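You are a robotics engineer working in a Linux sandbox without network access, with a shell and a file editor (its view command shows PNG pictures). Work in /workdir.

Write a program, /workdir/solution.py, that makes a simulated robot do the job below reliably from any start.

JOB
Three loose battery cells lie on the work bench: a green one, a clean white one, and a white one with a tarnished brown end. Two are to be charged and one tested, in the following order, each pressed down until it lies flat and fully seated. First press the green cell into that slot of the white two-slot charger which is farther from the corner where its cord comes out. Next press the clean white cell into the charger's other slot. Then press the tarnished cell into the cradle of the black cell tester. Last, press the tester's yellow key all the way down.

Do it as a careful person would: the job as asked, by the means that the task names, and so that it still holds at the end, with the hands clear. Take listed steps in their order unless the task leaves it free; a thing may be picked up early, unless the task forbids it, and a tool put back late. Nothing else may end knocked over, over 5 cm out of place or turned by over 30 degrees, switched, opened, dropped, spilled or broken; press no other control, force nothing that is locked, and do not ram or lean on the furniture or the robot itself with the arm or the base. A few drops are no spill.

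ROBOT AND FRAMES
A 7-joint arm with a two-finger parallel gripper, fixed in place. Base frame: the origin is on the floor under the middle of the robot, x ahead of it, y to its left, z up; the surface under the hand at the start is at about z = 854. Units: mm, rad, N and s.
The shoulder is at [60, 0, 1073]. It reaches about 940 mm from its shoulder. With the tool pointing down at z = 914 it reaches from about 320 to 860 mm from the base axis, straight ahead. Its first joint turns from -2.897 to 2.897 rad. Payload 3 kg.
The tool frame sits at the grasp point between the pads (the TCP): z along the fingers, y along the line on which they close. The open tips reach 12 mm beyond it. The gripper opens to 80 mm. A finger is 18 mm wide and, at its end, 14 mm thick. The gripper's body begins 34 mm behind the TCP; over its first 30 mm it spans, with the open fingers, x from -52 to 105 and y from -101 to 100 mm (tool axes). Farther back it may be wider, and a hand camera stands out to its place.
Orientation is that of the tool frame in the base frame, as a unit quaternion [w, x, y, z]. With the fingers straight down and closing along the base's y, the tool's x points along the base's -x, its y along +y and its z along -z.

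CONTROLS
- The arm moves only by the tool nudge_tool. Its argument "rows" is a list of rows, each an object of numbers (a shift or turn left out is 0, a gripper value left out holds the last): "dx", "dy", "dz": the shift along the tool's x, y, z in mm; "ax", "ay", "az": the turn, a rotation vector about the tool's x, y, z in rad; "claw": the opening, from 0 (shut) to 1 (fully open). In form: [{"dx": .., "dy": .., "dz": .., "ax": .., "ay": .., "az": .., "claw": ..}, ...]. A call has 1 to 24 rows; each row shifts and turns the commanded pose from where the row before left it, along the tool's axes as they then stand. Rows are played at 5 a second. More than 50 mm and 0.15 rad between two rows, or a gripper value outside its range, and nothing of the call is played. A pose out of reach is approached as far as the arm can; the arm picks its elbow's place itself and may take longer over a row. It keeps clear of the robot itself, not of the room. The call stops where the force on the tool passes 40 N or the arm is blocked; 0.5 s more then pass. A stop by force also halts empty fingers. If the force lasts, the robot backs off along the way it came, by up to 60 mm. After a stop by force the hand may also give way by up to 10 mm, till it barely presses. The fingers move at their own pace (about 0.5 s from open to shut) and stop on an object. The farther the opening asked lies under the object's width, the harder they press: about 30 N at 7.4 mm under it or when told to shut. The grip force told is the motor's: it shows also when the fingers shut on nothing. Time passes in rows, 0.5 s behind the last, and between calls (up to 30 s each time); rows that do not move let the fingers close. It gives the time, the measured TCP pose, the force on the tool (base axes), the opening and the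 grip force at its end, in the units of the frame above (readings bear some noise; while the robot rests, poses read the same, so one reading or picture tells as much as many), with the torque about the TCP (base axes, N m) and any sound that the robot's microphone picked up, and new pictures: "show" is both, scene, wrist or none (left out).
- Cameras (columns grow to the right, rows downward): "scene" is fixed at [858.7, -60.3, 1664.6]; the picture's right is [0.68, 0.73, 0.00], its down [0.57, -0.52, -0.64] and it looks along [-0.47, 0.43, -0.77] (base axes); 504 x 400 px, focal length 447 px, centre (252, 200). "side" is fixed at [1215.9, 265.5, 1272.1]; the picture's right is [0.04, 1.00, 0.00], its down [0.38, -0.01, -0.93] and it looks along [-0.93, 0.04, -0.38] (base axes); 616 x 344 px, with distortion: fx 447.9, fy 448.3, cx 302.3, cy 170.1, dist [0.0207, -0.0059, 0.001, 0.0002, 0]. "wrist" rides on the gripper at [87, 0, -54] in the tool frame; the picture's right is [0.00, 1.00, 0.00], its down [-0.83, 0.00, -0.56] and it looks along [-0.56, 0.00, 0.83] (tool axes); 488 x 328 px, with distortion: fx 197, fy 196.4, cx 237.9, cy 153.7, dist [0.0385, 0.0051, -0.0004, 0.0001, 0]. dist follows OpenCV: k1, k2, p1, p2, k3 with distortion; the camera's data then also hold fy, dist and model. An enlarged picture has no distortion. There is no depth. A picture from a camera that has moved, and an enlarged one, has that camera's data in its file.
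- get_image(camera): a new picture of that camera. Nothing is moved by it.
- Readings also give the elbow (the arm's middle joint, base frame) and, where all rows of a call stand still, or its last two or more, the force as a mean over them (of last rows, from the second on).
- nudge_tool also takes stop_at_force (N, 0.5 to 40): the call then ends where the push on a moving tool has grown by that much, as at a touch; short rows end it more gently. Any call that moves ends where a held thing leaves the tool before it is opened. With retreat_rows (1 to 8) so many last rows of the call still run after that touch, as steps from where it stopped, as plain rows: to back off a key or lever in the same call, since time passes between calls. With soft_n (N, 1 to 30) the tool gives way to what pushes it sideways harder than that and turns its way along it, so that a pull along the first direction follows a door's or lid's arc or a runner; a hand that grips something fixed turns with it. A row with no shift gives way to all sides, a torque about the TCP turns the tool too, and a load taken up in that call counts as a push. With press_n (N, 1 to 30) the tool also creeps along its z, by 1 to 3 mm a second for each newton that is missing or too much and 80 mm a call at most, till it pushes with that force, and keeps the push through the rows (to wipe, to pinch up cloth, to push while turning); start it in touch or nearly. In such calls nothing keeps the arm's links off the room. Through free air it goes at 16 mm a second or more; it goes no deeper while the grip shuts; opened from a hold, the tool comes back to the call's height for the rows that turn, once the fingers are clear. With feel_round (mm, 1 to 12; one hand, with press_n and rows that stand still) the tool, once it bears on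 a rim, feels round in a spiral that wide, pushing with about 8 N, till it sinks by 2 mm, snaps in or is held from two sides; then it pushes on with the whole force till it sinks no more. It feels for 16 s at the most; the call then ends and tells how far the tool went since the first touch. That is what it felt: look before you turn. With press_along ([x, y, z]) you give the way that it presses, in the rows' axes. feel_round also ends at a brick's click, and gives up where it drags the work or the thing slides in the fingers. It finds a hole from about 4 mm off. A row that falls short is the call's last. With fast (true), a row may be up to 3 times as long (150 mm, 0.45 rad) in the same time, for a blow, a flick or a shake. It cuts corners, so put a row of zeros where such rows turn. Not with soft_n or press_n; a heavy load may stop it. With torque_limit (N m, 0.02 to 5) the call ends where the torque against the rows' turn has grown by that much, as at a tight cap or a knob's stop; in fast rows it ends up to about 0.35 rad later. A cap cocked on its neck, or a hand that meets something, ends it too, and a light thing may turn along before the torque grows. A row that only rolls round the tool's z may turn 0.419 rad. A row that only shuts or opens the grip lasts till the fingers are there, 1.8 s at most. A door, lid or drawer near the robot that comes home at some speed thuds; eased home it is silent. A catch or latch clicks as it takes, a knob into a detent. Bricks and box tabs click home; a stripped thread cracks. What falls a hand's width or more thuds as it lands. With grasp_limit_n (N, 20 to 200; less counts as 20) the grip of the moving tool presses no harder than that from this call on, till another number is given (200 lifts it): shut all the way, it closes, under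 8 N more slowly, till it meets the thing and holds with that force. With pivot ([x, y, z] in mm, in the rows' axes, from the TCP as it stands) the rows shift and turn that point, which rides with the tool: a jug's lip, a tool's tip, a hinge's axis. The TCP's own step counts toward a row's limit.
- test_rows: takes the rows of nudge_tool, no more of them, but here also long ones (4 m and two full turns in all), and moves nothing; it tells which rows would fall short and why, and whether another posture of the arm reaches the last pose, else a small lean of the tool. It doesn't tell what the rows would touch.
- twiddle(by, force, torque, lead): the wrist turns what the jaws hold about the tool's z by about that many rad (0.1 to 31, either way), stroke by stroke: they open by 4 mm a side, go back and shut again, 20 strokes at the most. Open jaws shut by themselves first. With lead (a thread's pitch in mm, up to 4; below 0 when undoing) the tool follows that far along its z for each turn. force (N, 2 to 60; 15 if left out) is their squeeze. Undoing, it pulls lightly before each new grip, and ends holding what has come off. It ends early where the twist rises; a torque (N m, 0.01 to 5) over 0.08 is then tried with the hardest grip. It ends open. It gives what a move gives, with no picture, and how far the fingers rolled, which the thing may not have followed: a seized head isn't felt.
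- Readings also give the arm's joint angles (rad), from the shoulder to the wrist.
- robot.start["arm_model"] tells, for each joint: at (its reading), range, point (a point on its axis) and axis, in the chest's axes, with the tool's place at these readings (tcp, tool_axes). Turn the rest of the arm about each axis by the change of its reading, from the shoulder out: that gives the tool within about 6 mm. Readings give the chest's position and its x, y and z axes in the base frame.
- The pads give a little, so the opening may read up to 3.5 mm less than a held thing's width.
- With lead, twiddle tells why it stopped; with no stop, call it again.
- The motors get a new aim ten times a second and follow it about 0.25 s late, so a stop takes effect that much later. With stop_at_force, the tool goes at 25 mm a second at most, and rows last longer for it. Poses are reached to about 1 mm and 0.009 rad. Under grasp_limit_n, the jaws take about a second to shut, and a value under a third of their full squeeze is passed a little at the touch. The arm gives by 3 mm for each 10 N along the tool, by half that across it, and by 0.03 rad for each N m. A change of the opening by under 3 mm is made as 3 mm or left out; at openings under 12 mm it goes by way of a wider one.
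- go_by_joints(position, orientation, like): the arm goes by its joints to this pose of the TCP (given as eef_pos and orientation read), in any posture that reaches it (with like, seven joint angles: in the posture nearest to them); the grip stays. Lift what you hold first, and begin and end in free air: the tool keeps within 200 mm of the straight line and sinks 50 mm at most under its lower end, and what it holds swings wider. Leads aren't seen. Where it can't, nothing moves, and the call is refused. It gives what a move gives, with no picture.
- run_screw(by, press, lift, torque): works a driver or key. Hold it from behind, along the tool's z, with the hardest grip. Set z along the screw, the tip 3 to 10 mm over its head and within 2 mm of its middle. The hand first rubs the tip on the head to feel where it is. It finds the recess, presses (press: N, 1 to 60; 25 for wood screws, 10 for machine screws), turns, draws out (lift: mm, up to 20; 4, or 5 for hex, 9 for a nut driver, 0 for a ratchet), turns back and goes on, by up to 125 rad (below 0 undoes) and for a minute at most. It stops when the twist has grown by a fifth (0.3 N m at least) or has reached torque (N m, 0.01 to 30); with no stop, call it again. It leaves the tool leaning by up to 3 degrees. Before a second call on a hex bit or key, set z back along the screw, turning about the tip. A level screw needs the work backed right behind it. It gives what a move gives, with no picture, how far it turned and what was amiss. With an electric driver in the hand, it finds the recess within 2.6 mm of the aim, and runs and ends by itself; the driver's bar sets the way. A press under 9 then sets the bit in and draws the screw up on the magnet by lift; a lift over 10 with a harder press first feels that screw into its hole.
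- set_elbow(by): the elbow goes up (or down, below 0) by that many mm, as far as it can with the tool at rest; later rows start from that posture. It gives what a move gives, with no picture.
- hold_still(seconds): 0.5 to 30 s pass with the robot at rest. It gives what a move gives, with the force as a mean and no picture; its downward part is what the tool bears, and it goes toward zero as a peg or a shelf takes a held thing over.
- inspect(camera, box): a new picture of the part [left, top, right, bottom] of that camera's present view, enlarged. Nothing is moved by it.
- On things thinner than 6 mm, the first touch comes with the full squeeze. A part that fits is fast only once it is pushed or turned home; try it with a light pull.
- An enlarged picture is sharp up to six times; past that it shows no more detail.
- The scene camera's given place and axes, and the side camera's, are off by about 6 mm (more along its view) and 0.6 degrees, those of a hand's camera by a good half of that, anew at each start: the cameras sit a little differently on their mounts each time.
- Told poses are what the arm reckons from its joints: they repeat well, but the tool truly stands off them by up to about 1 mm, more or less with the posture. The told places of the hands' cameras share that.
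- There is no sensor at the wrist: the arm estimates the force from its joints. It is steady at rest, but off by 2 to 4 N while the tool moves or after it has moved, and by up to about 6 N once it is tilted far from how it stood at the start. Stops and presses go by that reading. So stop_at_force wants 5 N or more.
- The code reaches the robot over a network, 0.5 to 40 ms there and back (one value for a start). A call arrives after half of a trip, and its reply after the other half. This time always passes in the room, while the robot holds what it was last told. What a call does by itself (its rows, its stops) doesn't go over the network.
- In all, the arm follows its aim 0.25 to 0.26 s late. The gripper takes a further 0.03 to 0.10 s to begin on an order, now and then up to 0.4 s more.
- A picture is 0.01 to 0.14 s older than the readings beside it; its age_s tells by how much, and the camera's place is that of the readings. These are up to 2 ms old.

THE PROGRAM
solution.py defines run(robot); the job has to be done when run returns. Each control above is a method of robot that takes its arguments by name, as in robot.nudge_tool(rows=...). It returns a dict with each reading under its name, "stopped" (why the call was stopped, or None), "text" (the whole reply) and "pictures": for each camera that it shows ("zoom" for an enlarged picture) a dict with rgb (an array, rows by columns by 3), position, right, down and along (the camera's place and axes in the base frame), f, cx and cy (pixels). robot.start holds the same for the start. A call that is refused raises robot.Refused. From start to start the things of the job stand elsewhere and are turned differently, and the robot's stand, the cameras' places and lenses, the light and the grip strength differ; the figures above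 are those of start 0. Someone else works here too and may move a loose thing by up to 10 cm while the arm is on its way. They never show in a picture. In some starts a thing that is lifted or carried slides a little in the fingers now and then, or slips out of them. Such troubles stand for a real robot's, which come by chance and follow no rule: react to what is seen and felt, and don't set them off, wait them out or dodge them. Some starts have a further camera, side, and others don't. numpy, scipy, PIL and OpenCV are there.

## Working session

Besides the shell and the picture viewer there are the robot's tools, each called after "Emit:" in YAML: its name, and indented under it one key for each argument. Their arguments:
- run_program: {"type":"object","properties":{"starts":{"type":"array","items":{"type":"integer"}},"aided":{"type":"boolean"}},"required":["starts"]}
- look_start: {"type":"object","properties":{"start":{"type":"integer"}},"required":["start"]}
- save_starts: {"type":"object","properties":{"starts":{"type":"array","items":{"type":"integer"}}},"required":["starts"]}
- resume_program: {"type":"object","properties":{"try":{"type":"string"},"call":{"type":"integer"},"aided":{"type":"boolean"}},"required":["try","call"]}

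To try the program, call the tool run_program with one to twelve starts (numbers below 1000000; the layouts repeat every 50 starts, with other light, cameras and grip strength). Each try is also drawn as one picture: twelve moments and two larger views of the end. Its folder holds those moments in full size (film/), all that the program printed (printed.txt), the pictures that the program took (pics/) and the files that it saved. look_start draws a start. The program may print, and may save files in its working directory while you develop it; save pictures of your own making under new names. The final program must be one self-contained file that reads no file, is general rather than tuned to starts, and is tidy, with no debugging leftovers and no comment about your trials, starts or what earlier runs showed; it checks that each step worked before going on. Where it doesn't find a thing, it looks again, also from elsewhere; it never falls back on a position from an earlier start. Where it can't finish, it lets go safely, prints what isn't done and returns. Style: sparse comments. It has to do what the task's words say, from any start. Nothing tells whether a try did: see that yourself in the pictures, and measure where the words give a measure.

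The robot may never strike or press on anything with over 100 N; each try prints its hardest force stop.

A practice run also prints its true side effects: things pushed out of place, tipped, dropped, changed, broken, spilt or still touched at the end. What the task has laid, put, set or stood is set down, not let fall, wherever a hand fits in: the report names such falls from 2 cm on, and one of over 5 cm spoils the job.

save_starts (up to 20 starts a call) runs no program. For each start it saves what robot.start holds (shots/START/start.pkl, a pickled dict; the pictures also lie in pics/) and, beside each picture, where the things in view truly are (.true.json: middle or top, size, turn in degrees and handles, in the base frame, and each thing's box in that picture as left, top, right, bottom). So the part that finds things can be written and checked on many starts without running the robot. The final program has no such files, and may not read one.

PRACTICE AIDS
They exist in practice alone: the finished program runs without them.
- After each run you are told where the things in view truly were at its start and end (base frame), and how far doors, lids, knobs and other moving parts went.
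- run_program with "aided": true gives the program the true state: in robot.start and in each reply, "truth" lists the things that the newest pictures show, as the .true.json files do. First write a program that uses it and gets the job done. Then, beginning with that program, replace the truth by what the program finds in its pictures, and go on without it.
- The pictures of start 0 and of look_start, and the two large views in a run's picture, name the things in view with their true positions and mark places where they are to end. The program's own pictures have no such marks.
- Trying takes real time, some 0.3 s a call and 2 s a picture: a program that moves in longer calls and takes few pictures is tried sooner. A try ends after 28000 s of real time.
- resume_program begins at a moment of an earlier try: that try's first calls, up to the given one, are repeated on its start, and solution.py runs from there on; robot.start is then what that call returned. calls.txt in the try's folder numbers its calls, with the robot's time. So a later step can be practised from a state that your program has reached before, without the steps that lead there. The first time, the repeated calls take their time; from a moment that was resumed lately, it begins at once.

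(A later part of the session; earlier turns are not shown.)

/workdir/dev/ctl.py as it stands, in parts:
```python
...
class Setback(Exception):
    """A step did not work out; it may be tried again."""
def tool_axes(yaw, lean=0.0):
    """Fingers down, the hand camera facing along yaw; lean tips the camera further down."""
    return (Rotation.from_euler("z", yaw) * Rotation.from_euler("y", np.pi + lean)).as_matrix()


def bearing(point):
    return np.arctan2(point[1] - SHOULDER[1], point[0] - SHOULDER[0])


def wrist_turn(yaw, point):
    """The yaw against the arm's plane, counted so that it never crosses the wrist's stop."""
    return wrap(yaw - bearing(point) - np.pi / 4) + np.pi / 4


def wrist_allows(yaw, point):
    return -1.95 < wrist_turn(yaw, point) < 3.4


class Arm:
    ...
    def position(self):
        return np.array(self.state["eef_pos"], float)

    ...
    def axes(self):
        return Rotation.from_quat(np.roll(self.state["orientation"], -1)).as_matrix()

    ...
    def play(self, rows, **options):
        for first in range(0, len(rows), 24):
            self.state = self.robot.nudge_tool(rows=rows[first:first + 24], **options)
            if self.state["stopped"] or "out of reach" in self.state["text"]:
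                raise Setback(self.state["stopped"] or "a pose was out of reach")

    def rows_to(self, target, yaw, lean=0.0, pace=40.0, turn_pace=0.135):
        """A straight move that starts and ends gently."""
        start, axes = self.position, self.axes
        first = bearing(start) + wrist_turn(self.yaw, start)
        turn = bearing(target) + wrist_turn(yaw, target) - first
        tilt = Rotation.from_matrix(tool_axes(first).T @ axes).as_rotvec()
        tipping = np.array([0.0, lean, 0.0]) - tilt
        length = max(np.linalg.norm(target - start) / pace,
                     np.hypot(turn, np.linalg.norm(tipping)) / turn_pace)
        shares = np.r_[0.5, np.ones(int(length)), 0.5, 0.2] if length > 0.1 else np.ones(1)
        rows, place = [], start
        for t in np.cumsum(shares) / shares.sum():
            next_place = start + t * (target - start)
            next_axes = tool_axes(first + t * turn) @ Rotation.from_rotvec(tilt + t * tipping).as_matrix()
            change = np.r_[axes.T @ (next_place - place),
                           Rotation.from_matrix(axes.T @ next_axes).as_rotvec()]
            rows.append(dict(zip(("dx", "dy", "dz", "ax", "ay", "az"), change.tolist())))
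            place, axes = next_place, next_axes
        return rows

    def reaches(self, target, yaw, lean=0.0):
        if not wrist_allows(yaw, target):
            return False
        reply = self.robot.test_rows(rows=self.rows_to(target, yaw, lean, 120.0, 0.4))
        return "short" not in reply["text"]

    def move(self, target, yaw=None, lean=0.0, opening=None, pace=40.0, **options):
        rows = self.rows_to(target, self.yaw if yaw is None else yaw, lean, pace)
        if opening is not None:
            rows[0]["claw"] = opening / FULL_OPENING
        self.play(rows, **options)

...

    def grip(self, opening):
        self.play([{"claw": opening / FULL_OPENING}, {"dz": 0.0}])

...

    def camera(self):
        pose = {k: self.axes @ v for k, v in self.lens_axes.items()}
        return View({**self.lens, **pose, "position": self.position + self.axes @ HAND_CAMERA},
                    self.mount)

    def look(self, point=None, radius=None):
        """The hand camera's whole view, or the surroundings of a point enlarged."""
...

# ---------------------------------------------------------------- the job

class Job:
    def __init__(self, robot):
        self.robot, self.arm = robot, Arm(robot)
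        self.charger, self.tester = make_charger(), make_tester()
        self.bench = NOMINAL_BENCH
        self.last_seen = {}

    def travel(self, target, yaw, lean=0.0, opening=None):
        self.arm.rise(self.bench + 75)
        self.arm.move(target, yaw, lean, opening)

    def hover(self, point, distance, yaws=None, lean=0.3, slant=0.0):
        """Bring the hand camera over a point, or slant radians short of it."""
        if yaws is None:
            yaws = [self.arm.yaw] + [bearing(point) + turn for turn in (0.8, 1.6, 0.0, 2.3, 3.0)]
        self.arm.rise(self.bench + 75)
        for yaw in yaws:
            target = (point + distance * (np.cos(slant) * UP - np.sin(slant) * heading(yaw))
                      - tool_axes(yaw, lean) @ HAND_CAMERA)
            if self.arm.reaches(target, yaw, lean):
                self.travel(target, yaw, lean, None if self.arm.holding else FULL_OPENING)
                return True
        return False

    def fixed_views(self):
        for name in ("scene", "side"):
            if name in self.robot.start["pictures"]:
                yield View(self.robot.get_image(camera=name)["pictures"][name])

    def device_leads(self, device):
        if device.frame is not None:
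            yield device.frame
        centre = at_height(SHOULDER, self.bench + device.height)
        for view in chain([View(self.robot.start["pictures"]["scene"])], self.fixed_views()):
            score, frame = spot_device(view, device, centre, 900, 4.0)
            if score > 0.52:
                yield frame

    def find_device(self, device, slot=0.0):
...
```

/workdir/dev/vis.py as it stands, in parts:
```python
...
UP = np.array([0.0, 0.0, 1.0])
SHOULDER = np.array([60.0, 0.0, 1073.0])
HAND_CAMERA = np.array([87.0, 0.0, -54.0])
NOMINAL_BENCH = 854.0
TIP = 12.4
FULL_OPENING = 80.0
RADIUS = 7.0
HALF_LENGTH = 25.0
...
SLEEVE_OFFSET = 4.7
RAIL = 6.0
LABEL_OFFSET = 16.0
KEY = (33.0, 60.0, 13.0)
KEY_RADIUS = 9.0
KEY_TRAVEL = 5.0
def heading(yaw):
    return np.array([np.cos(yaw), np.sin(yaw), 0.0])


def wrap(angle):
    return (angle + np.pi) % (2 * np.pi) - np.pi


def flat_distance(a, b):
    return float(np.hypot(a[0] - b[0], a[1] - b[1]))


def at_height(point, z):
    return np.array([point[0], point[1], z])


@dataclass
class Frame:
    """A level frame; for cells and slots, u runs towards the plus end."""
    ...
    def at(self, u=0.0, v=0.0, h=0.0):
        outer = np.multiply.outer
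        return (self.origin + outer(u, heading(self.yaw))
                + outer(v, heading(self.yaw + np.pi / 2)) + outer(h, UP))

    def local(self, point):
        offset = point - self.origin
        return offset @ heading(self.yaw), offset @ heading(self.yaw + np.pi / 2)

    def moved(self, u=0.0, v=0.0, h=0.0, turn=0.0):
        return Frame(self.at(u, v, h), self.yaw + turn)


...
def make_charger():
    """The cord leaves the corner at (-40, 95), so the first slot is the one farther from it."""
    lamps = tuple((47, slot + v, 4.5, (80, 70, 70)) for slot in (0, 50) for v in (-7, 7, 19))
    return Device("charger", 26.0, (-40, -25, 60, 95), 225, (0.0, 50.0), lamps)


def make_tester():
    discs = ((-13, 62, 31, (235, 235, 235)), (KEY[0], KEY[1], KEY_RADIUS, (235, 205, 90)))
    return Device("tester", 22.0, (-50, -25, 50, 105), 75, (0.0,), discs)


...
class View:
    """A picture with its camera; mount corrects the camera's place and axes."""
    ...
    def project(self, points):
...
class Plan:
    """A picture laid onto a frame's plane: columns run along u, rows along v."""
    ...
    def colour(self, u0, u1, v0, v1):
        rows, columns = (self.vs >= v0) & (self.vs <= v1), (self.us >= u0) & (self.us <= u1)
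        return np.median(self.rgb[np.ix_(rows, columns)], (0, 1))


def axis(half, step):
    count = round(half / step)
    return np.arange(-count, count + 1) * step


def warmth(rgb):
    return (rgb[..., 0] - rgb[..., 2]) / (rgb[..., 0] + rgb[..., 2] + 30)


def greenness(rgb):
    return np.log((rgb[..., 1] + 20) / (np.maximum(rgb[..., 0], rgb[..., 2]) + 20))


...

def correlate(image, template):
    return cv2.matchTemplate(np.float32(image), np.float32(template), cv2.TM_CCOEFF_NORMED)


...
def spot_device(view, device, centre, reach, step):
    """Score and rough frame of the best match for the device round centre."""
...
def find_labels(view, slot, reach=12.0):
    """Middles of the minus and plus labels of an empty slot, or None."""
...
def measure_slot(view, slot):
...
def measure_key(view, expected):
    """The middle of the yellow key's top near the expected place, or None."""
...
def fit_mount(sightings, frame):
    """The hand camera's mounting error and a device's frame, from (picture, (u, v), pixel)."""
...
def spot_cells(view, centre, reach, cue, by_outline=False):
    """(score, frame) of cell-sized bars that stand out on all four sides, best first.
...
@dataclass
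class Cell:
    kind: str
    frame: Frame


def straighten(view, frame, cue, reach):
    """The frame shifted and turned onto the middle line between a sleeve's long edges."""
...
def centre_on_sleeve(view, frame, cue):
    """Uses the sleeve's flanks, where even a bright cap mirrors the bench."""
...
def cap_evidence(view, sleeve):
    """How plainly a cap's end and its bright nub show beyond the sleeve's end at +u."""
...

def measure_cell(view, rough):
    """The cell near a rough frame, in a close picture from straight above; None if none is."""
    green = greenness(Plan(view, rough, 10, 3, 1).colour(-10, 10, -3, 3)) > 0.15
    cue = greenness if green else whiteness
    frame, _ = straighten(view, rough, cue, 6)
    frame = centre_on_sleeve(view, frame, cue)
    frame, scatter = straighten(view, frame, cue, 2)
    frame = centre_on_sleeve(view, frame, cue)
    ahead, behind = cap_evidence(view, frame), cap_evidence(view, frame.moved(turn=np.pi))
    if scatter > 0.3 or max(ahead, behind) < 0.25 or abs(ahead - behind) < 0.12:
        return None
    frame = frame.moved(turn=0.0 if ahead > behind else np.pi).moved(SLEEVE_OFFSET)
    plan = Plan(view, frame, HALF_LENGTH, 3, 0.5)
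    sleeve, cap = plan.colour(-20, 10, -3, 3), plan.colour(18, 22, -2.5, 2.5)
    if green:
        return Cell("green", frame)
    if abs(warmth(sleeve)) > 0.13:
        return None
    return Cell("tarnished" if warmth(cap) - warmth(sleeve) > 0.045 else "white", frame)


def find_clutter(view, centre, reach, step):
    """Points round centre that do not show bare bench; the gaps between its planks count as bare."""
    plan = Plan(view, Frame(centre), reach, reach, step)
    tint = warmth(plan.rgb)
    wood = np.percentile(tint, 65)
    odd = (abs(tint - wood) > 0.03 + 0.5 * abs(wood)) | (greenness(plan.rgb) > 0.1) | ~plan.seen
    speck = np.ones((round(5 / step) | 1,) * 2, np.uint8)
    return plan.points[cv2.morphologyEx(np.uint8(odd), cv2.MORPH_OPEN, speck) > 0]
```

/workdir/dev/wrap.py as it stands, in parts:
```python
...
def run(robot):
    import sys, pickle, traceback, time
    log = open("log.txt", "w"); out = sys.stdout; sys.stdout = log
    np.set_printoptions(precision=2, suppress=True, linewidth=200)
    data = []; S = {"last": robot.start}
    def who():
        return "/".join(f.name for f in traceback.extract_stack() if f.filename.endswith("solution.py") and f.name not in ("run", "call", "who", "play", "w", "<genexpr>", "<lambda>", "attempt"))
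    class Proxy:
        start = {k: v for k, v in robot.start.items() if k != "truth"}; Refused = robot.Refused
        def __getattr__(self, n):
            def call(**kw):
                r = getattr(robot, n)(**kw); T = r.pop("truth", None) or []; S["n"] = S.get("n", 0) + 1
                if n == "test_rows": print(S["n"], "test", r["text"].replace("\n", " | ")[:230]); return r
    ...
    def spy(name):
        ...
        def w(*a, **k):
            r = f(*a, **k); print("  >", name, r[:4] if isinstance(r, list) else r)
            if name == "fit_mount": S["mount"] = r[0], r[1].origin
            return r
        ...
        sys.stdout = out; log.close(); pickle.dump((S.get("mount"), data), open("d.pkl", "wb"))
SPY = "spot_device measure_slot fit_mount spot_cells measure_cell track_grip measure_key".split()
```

View /workdir/dev/a.png

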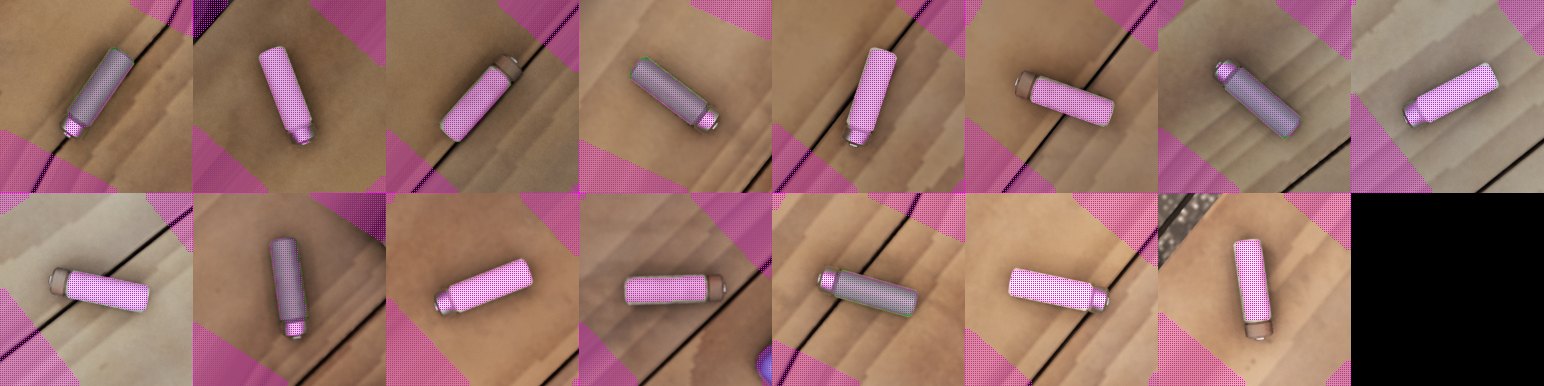

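```bash
cd /workdir && python3 - <<'E'
s=open('dev/vis.py').read()
s=s.replace('''class Cell:
    kind: str
    frame: Frame
''','''class Cell:
    kind: str
    frame: Frame
    clutter: np.ndarray
    support: Device = None
''')
a=s.index('def measure_cell'); b=s.index('def find_clutter')
clutter=s[b:]
s=s[:a]+clutter+'''

def fit_sleeve(view, frame, cue):
    """The middle of the sleeve near a rough frame, or None if no straight sleeve is there."""
    for reach in (5, 2):
        frame, scatter = straighten(view, frame, cue, reach)
        frame = centre_on_sleeve(view, frame, cue)
    return frame if scatter < 0.3 else None


def measure_cell(view, rough):
    """The cell on the bench near a rough frame, in a close picture from above, or None."""
    green = greenness(Plan(view, rough, 10, 3, 1).colour(-10, 10, -3, 3)) > 0.15
    frame = fit_sleeve(view, rough, greenness if green else whiteness)
    if frame is None:
        return None
    ahead, behind = cap_evidence(view, frame), cap_evidence(view, frame.moved(turn=np.pi))
    if max(ahead, behind) < 0.25 or abs(ahead - behind) < 0.12:
        return None
    frame = frame.moved(turn=0.0 if ahead > behind else np.pi).moved(SLEEVE_OFFSET)
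    plan = Plan(view, frame, HALF_LENGTH, 3, 0.5)
    sleeve, cap = warmth(plan.colour(-20, 10, -3, 3)), warmth(plan.colour(18, 22, -2.5, 2.5))
    if not green and abs(sleeve) > 0.13:
        return None
    kind = "green" if green else "tarnished" if cap - sleeve > 0.045 else "white"
    return Cell(kind, frame, find_clutter(view, frame.origin, 48, 1.0))


def lies_still(view, cell):
    """Whether a picture taken along the cell shows it where it was measured."""
    cue, sleeve = CUES[cell.kind], cell.frame.moved(-SLEEVE_OFFSET)
    line, _ = straighten(view, sleeve, cue, 5)
    return (bool(spot_closely(view, sleeve.origin, 10, cue))
            and flat_distance(line.origin, sleeve.origin) < 2.5 and abs(line.yaw - sleeve.yaw) < 0.1)
'''
s=s.replace('''@dataclass
class Cell:''','''def spot_closely(view, centre, reach, cue):
    """Rough frames of the likely cells in a hand camera's picture."""
    frames = [frame for score, frame in spot_cells(view, centre, reach, cue) if score > 0.13]
    return frames + [frame for score, frame in spot_cells(view, centre, reach, cue, True)
                     if score > 0.16 and all(flat_distance(frame.origin, f.origin) > 12 for f in frames)]


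@dataclass
class Cell:''')
s=s.replace('''def correlate(''','''CUES = {"green": greenness, "white": whiteness, "tarnished": whiteness}


def correlate(''')
s=s.replace("RAIL = 6.0\n","RAIL_HEIGHT = 6.0\nCONTACT_HEIGHT = 18.0\n")
open('dev/vis.py','w').write(s)

c=open('dev/ctl_v1.py').read()
c=c[:c.index('# ---------------------------------------------------------------- the job')]
c=c.replace('return "short" not in reply["text"]','return "every row is in reach" in reply["text"]')
a=c.index('    def move(self'); b=c.index('    def camera(self)')
c=c[:a]+'''    def move(self, target, yaw=None, lean=0.0, opening=None, **path):
        rows = self.rows_to(target, self.yaw if yaw is None else yaw, lean, **path)
        if opening is not None:
            rows[0]["claw"] = opening / FULL_OPENING
        self.play(rows)

    def settle(self, target, yaw, **options):
        """Move, then take up what the joints' friction left over."""
        self.move(target, yaw, **options)
        for tolerance in (0.5, 0.8, 1.1):
            if flat_distance(target, self.position) > tolerance:
                self.move(self.position + 0.7 * (target - self.position), yaw)

    def shift(self, offset, rows=1):
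        step = self.axes.T @ offset / rows
        self.play([dict(zip(("dx", "dy", "dz"), step.tolist()))] * rows)

    def rise(self, z):
        gap = z - self.position[2]
        if gap > 2:
            self.shift(gap * UP, int(gap / 20) + 1)

    def grip(self, opening):
        self.play([{"claw": opening / FULL_OPENING}, {"dz": 0.0}])

    def push(self, strides):
        """Step down as far as strides(height, force, last advance) says, till it says 0.

        Side loads are steered out on the way. Eases off again and returns the height reached.
        """
        start, bias = self.position, self.force
        pushed, height = np.zeros(3), np.inf
        for _ in range(30):
            force = self.force - bias
            advance, height = height - self.position[2], self.position[2]
            step = np.clip(0.6 * (start - self.position + 0.2 * force), -1, 1)
            step[2] = -strides(height, force[2], advance)
            if step[2] == 0 or self.force[2] > 33:
                break
            try:
                self.shift(step, 2)
            except Setback:
                if "force" not in (self.state["stopped"] or ""):
                    raise
                return min(height, self.position[2])
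            pushed += step
        self.shift(self.position - start - pushed, 2)
        return height

    def touch(self, expected):
        """Sink till something bears the tool."""
        def strides(height, force, advance):
            if force > (4 if advance < 0.4 else 8) or height < expected - 8:
                return 0
            return 1.5 if force > 3 or advance < 0.4 else np.clip(height - expected, 1.5, 4)
        return self.push(strides)

    def press(self, bottom, home=True):
        """Press down to a height; with home, on till the tool stands firm there."""
        def strides(height, force, advance):
            arrived = height < bottom + 0.6
            if force > 32 or arrived and (not home or force > (15 if advance < 0.4 else 25)):
                return 0
            return np.clip(min((32 - force) / 3, height - bottom + 3 * home), 1, 4)
        return self.push(strides)

'''+c[b:]
c=c.replace('''pace=40.0, turn_pace=0.135):
        """A straight move that starts and ends gently."""''','''pace=40.0, turn_pace=0.135, height_at=None):
        """A straight move that starts and ends gently; height_at(place) may set its heights."""''')
c=c.replace('''(target - start)
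            next_axes''','''(target - start)
            if height_at is not None:
                next_place[2] = height_at(next_place)
            next_axes''')
c+='''# ---------------------------------------------------------------- the job

@dataclass
class Grip:
    """Where the fingers take a cell, in the cell's frame."""
    u: float
    v: float
    lengthwise: bool
    opening: float

    @property
    def central(self):
        return self.u == 0 and not self.lengthwise

    def on(self, cell):
        return cell.frame.moved(self.u, self.v, turn=self.lengthwise * np.pi / 2)


GRIPS = ([Grip(0, 0, False, 21)] + [Grip(u, 0, False, 18.5) for u in (0, -10, 10, -19, 19)]
         + [Grip(0, v, True, 58) for v in (0, -5, 5)])


class Job:
    def __init__(self, robot):
        self.robot, self.arm = robot, Arm(robot)
        self.devices = self.charger, self.tester = make_charger(), make_tester()
        self.bench = NOMINAL_BENCH  # as the hand camera sees it
        self.touches = []
        self.last_seen = {}
        self.handled = set()
        self.failed_grips = []
        self.filled = []

    @property
    def ground(self):
        """The tool's height with the finger tips on the bench."""
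        return min(self.touches, default=self.bench + TIP)

    # -------- looking

    def hover(self, point, distance, yaws=None, lean=0.3, slant=0.0):
        """Bring the hand camera over a point, or slant radians short of it."""
        arm = self.arm
        if yaws is None:
            yaws = [arm.yaw] + [bearing(point) + turn for turn in (0.8, 1.6, 0.0, 2.3, 3.0)]
        arm.rise(self.ground + 60)
        for yaw in yaws:
            target = (point + distance * (np.cos(slant) * UP - np.sin(slant) * heading(yaw))
                      - tool_axes(yaw, lean) @ HAND_CAMERA)
            among_tall_things = self.charger.located and self.charger.frame.local(target)[1] > 100
            if not among_tall_things and arm.reaches(target, yaw, lean):
                arm.move(target, yaw, lean, FULL_OPENING)
                return True
        return False

    def fixed_views(self, fresh=False):
        if not fresh:
            yield View(self.robot.start["pictures"]["scene"])
        for name in ("scene", "side"):
            if name in self.robot.start["pictures"]:
                yield View(self.robot.get_image(camera=name)["pictures"][name])

    def device_leads(self, device):
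        if device.frame is not None:
            yield device.frame.at(v=35)
        centre = at_height(SHOULDER, self.bench + device.height)
        for view in self.fixed_views():
            score, frame = spot_device(view, device, centre, 900, 4.0)
            if score > 0.52:
                yield frame.at(v=35)
        for turn in (0.0, -0.5, -1.0, 0.5):
            yield centre + 550 * heading(bearing(self.robot.start["eef_pos"]) + turn)

    def find_device(self, device, empty_slot=None):
        for lead in self.device_leads(device):
            if not self.hover(lead, 260, slant=0.2, lean=0.15):
                continue
            score, rough = spot_device(self.arm.look(), device, lead, 180, 2.0)
            if score < 0.5:
                continue
            device.frame = rough
            if empty_slot is None:
                device.located = True
            elif self.hover(rough.at(v=empty_slot), 200, slant=0.1, lean=0.15):
                self.sight_slot(device, empty_slot, 50)
            if device.located:
                return
        raise Setback(f"the {device.name} was not found")

    def sight_slot(self, device, v, radius):
        expected = device.frame.moved(v=v)
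        slot = measure_slot(self.arm.look(expected.origin, radius), expected)
        device.located = slot is not None
        if device.located:
            device.frame = slot.moved(v=-v)
        return slot

    def calibrate(self):
        """Learn the hand camera's mounting and the bench's height from views round the charger."""
        self.find_device(self.charger, 0.0)
        frame, sightings = self.charger.frame, []
        middle = frame.at(v=25)
        for turn, distance, lean, slant in ((0.2, 150, 0, 0.25), (0.2, 170, 0.4, 0),
                                            (1.57, 230, 0, 0.35), (1.57, 150, -0.3, 0.6),
                                            (2.9, 170, 0.4, 0), (2.9, 150, 0, 0.25)):
            yaws = [frame.yaw + turn + extra for extra in (0, -0.3, 0.3, 0.6)]
            if not self.hover(middle, distance, yaws, lean, slant):
                continue
            view = self.arm.look(middle, 55)
            for v in self.charger.slots:
                for end, point in zip((-1, 1), find_labels(view, frame.moved(v=v), 16) or ()):
                    sightings.append((view.picture, (end * LABEL_OFFSET, v), view.project(point)))
        if len(sightings) < 14:
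            raise Setback("too few of the charger's marks were seen")
        mount, frame, error = fit_mount(sightings, frame)
        if error > 0.5:
            raise Setback("the views of the charger disagree")
        self.arm.mount, self.charger.frame = mount, frame
        self.bench = frame.origin[2] - self.charger.height

    def in_work_area(self, point):
        """Within reach, beside the devices or in front of them."""
        u, v = self.charger.frame.local(point)
        return -420 < u < 520 and -420 < v < 150 and 250 < flat_distance(point, (0, 0)) < 880

    def cell_leads(self, kind):
        if kind in self.last_seen:
            yield self.last_seen[kind]
        centre = at_height(self.charger.frame.at(60, -130), self.bench + RADIUS)
        for view in self.fixed_views(fresh=kind in self.last_seen):
            places = [frame.origin for _, frame in spot_cells(view, centre, 550, CUES[kind])]
            for place in list(filter(self.in_work_area, places))[:3]:
                if all(flat_distance(place, seen) > 30 for seen in self.last_seen.values()):
                    yield place
        grid = [self.charger.frame.at(u, v) for u in range(-300, 500, 170) for v in (-280, -130, 20)]
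        yield from sorted(filter(self.in_work_area, grid),
                          key=lambda place: flat_distance(place, self.arm.position))

    def search_bench(self, kind, lead):
        if not self.hover(lead, 240):
            return None
        spots = [rough for rough in spot_closely(self.arm.look(), lead, 220, CUES[kind])
                 if self.in_work_area(rough.origin)
                 and all(device.distance(rough.origin) > 3 for device in self.devices)]
        for rough in sorted(spots[:4], key=lambda frame: flat_distance(frame.origin, lead)):
            if (flat_distance(self.arm.camera().position, rough.origin) < 20
                    or self.hover(rough.origin, 200)):
                cell = measure_cell(self.arm.look(rough.origin, 52), rough)
                if cell is not None:
                    self.last_seen[cell.kind] = cell.frame.origin
                    if cell.kind == kind:
                        return cell
        return None

    def search_device(self, kind, device):
        """A cell that has fallen onto a device."""
        taken = [device.frame.moved(v=v) for other, v in self.filled if other is device]
        place = device.frame.at(5, 38, RADIUS + 4)
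        for reach in (80, 14):
            if not self.hover(place, 200):
                return None
            view = self.arm.look(place, reach + 30)
            spots = [rough for rough in spot_closely(view, place, reach, CUES[kind])
                     if device.distance(rough.origin) < 3
                     and all(flat_distance(rough.origin, slot.origin) > 12 for slot in taken)]
            sleeve = next(filter(None, (fit_sleeve(view, rough, CUES[kind]) for rough in spots)), None)
            if sleeve is None:
                return None
            place = sleeve.origin
        parts = [(device.frame.moved(end * 28, v), 4, 8) for v in device.slots for end in (-1, 1)]
        parts += [(slot, HALF_LENGTH, RADIUS) for slot in taken]
        if device is self.tester:
            parts += [(device.frame.moved(*KEY), KEY_RADIUS + 3, KEY_RADIUS + 3)] * 5
        clutter = [frame.at(*np.meshgrid(axis(u, 1), axis(v, 1))).reshape(-1, 3) for frame, u, v in parts]
        return Cell(kind, sleeve, np.concatenate(clutter), device)

    def find_cell(self, kind):
        for lead in self.cell_leads(kind):
            cell = self.search_bench(kind, at_height(lead, self.bench + RADIUS))
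            for device in self.devices:
                if cell is None and kind in self.handled and device.distance(lead) < 50:
                    cell = self.search_device(kind, device)
            if cell is not None:
                return cell
        raise Setback(f"the {kind} cell was not found")

    # -------- handling

    def choose_grip(self, cell, slot):
        """The grip with the most room for the fingers, and the tool's yaw for it."""
        def cost(grip):
            frame = grip.on(cell)
            u, v = frame.local(cell.clutter)
            in_the_way = (abs(u) < 10) & (abs(abs(v) - grip.opening / 2 - 7.5) < 7.5)
            failures = sum(tried is grip and flat_distance(place, frame.origin) < 8
                           for tried, place in self.failed_grips)
            return in_the_way.sum() + 25 * (not grip.central) + GRIPS.index(grip) + 200 * failures

        def effort(flip):
            here = wrist_turn(frame.yaw + flip, frame.origin)
            there = wrist_turn(slot.yaw + flip, slot.origin)
            return abs(here - there) + abs(here - 0.5) - 10 * wrist_allows(slot.yaw + flip, slot.origin)

        for grip in sorted(GRIPS, key=cost):
            frame = grip.on(cell)
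            for flip in sorted((0.0, np.pi), key=effort):
                if self.arm.reaches(frame.at(h=TIP - RADIUS), frame.yaw + flip):
                    return grip, flip
        raise Setback(f"the {cell.kind} cell is out of reach")

    def pick(self, cell, grip, flip):
        arm, frame = self.arm, grip.on(cell).moved(turn=flip)
        floor, uneven = (self.ground + cell.support.height, 11) if cell.support else (self.ground, 3)
        arm.move(at_height(frame.origin, floor + 60), frame.yaw)
        if cell.support is None and not lies_still(arm.look(), cell):
            raise Setback(f"the {cell.kind} cell has moved")
        self.failed_grips.append((grip, frame.origin))
        arm.settle(at_height(frame.origin, floor + 38), frame.yaw, opening=grip.opening)
        arm.approach(floor + 4)
        height = arm.touch(floor)
        if height > floor + uneven:
            raise Setback(f"the fingers did not get down beside the {cell.kind} cell")
        arm.shift(0.6 * UP)
        arm.grip(0)
        if abs(arm.state["grip_width"] + 1 - 2 * (HALF_LENGTH if grip.lengthwise else RADIUS)) > 2.5:
            arm.grip(grip.opening)
            raise Setback(f"the {cell.kind} cell was missed")
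        self.failed_grips.pop()
        self.handled.add(cell.kind)
        if cell.support is None:
            self.touches.append(height)

    def carry(self, target, yaw):
        """Low over the bench, and just high enough over the devices."""
        def height_at(place):
            distance = min(device.distance(place) for device in self.devices)
            return self.ground + np.interp(distance, (10, 40), (56, 42))

        self.arm.move(at_height(self.arm.position, height_at(self.arm.position)), pace=20)
        self.arm.move(at_height(target, height_at(target)), yaw, pace=24, height_at=height_at)

    def lay_down(self):
        """Set the held cell on a free part of the bench in front of the devices."""
        arm = self.arm
        area = self.charger.frame.moved(80, -150, -self.charger.height)
        clutter = find_clutter(next(self.fixed_views(fresh=True)), area.origin, 360, 2.0)

        def merit(place):
            room = np.linalg.norm(clutter - place, axis=1).min(initial=70)
            return room - 0.05 * flat_distance(place, arm.position)

        place = max((area.at(u, v) for u in axis(200, 20) for v in axis(60, 20)), key=merit)
        self.carry(place, bearing(place) + np.pi / 2)
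        arm.approach(self.ground + 10)
        arm.touch(self.ground)
        arm.grip(arm.state["grip_width"] + 6)

    def wedge(self, device, v, flip):
        """Push the held cell between the slot's contacts, short of the rails, and let go."""
        arm, floor = self.arm, self.ground + device.height
        slot = device.frame.moved(v=v, turn=flip)
        self.carry(slot.at(u=36), slot.yaw)
        slot = self.sight_slot(device, v, 38)
        if slot is None:
            raise Setback(f"the {device.name}'s slot is not where it was")
        arm.settle(at_height(slot.origin, floor + CONTACT_HEIGHT + 9), slot.yaw + flip, pace=20)
        if not arm.holding:
            raise Setback("the cell slipped out")
        arm.move(at_height(slot.origin, floor + CONTACT_HEIGHT), slot.yaw + flip, pace=5)
        if arm.press(floor + RAIL_HEIGHT + 2, home=False) > floor + RAIL_HEIGHT + 6:
            raise Setback("the cell did not go between the contacts")
        arm.grip(2 * RADIUS + 5)

    def seat(self, device, place, yaw):
        """Press the cell home with shut fingers; one that sticks is worked in end by end."""
        arm, seated = self.arm, self.ground + device.height + 2 * RADIUS
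        for along in (0, 11, -11, 0):
            arm.rise(seated + 16)
            arm.settle(at_height(place + along * heading(yaw), seated + 14), yaw, pace=15)
            arm.grip(0)
            proud = arm.press(seated) - seated
            if along == 0 and proud < -2.5:
                raise Setback("no cell lies in the slot")
            if along == 0 and proud < 0.6:
                return
        raise Setback("the cell did not go home")

    def lies_in(self, sleeve, slot):
        u, v = slot.local(sleeve.origin)
        return abs(u + SLEEVE_OFFSET) < 4 and abs(v) < 6 and abs(np.sin(sleeve.yaw - slot.yaw)) < 0.2

    def load(self, kind, device, v):
        arm = self.arm
        cell = self.find_cell(kind)
        slot = device.frame.moved(v=v)
        if cell.support is device and self.lies_in(cell.frame, slot):
            place, yaw = slot.at(v=slot.local(cell.frame.origin)[1]), self.yaw_along(slot)
            arm.move(at_height(place, self.ground + 70), yaw, opening=0)
        else:
            if not device.located and cell.support is None:
                self.find_device(device, v)
                slot = device.frame.moved(v=v)
            grip, flip = self.choose_grip(cell, slot)
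            self.pick(cell, grip, flip)
            self.in_hand = kind
            if cell.support or not grip.central or not wrist_allows(slot.yaw + flip, slot.origin):
                raise Setback(f"the {kind} cell needs a better grip")
            self.wedge(device, v, flip)
            slot, place, yaw = device.frame.moved(v=v), arm.position, arm.yaw
        self.seat(device, place, yaw)
        self.hover(slot.origin, 160, lean=0.15, slant=0.1)
        view = arm.look(slot.origin, 50)
        if find_labels(view, slot) or not spot_closely(view, slot.at(h=RADIUS), 12, CUES[kind]):
            raise Setback(f"the {kind} cell does not show in its slot")
        self.in_hand = None
        self.filled.append((device, v))

    def yaw_along(self, frame):
        return min((frame.yaw, frame.yaw + np.pi),
                   key=lambda yaw: abs(wrap(yaw - self.arm.yaw)) - 10 * wrist_allows(yaw, frame.origin))

    def press_key(self):
        arm, tester = self.arm, self.tester
        if not tester.located:
            self.find_device(tester)
        key = tester.frame.at(*KEY)
        self.hover(key, 160, lean=0.15, slant=0.1)
        key = measure_key(arm.look(key, 40), key)
        if key is None:
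            tester.located = False
            raise Setback("the key is not where it was")
        yaw, top = self.yaw_along(Frame(key, tester.frame.yaw)), self.ground + tester.height + KEY[2]
        arm.move(at_height(key, top + 30), yaw, opening=0)
        arm.move(at_height(key, top + 4), yaw, pace=12)
        if abs(arm.press(top - KEY_TRAVEL) - (top - KEY_TRAVEL) + 0.7) > 1.3:
            raise Setback("the key did not come to its stop")

    # -------- setbacks

    def recover(self):
        try:
            if self.arm.holding:
                self.lay_down()
        finally:
            if self.in_hand is not None:
                self.last_seen[self.in_hand] = self.arm.position
        self.in_hand = None

    def attempt(self, step):
        for _ in range(7):
            try:
                self.recover()
                step()
                return True
            except (Setback, self.robot.Refused) as setback:
                print(f"Setback: {setback}")
        return False


def run(robot):
    job = Job(robot)
    charger, tester = job.devices
    steps = (("find the charger", job.calibrate),
             ("find the tester", lambda: job.find_device(tester, tester.slots[0])),
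             ("seat the green cell", lambda: job.load("green", charger, charger.slots[0])),
             ("seat the clean white cell", lambda: job.load("white", charger, charger.slots[1])),
             ("seat the tarnished cell", lambda: job.load("tarnished", tester, tester.slots[0])),
             ("press the tester's key", job.press_key))
    for done, (_, step) in enumerate(steps):
        if not job.attempt(step):
            print("Not done: " + ", ".join(name for name, _ in steps[done:]))
            break
    job.attempt(lambda: job.arm.rise(job.ground + 170))
'''
c=c.replace("        self.handled = set()\n","        self.handled = set()\n        self.in_hand = None\n")
c=c.replace('''    def grip(self, opening):''','''    def approach(self, z):
        """Straight down to a height, stopping at anything in the way."""
        self.play(self.rows_to(at_height(self.position, z), self.yaw), stop_at_force=7)

    def grip(self, opening):''')
open('dev/ctl.py','w').write(c)

w=open('dev/wrap.py').read()
w=w.replace('''                ex = [x''','''                sl = min([t for t in T if "top" in t], key=lambda t: np.linalg.norm(t["top"] - p), default=None)
                if e and sl and np.linalg.norm(sl["top"] - p) < 60:
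                    F = Frame(np.array(sl["top"]), np.radians(sl["yaw"])); e += f" slot {sl['top'][:2]} c{np.round(F.local(np.array(c['centre'])), 1)} t{np.round(F.local(p), 1)}"
                ex = [x''')
w=w.replace('"spot_device measure_slot fit_mount spot_cells measure_cell track_grip measure_key"','"spot_device measure_slot fit_mount spot_cells measure_cell lies_still measure_key"')
w=w.replace('r[:4] if isinstance(r, list) else r)','r[:4] if isinstance(r, list) else (r.kind, r.frame) if isinstance(r, Cell) else r)')
w=w.replace('    data = [];','    Frame.__repr__ = lambda f: "F(%.1f %.1f %.1f @%.0f)" % (*f.origin, np.degrees(wrap(f.yaw)))\n    data = [];')
open('dev/wrap.py','w').write(w)
E
cat dev/vis.py dev/ctl.py dev/wrap.py > solution.py && python3 -c "import solution"
cat > dev/sum.py <<'E'
import re,glob,sys,numpy as np
for d in sorted(glob.glob('/workdir/runs/%s_*'%sys.argv[1]),key=lambda d:int(re.findall(r'start(\d+)',d)[0])):
    L=open(d+'/log.txt').read().split('\n'); out=[];cur=None
    for l in L+['0 x 0 [0,0,0] [0,0,0]']:
        m=re.match(r'\d+ (\S+) \S+ (\[.*?\]) (\[.*?\])',l)
        if not m: continue
        tag,p,f=m[1],eval(m[2]),eval(m[3])
        if '/push/' in tag:
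            if cur is None: cur=[tag,[],l]
            cur[1].append((p[2],f[2]));last=l
        elif cur: out.append((cur[0],min(z for z,_ in cur[1]),max(f for _,f in cur[1]),cur[2],last));cur=None
    s='';t=0
    for tag,z,f,first,last in out:
        if 'touch' in tag: t=z; s+=' |%.1f(%d)'%(z,f)
        else:
            if 'wedge' in tag: s+=' h'+','.join(re.search(r'cell \[(.*?)\]',first)[1].split()[::2])
            s+=' %.1f(%d)'%(z-t,f)
            m=re.search(r' c\[(.*?)\]',last)
            if 'seat' in tag and m: s+='v'+m[1].split()[1]
    print(d.split('_start')[-1],s)
    for l in L:
        if l.startswith(('Setback','Not done','INJ')): print('    ',l[:170])
E
```

```text
(no output)
```

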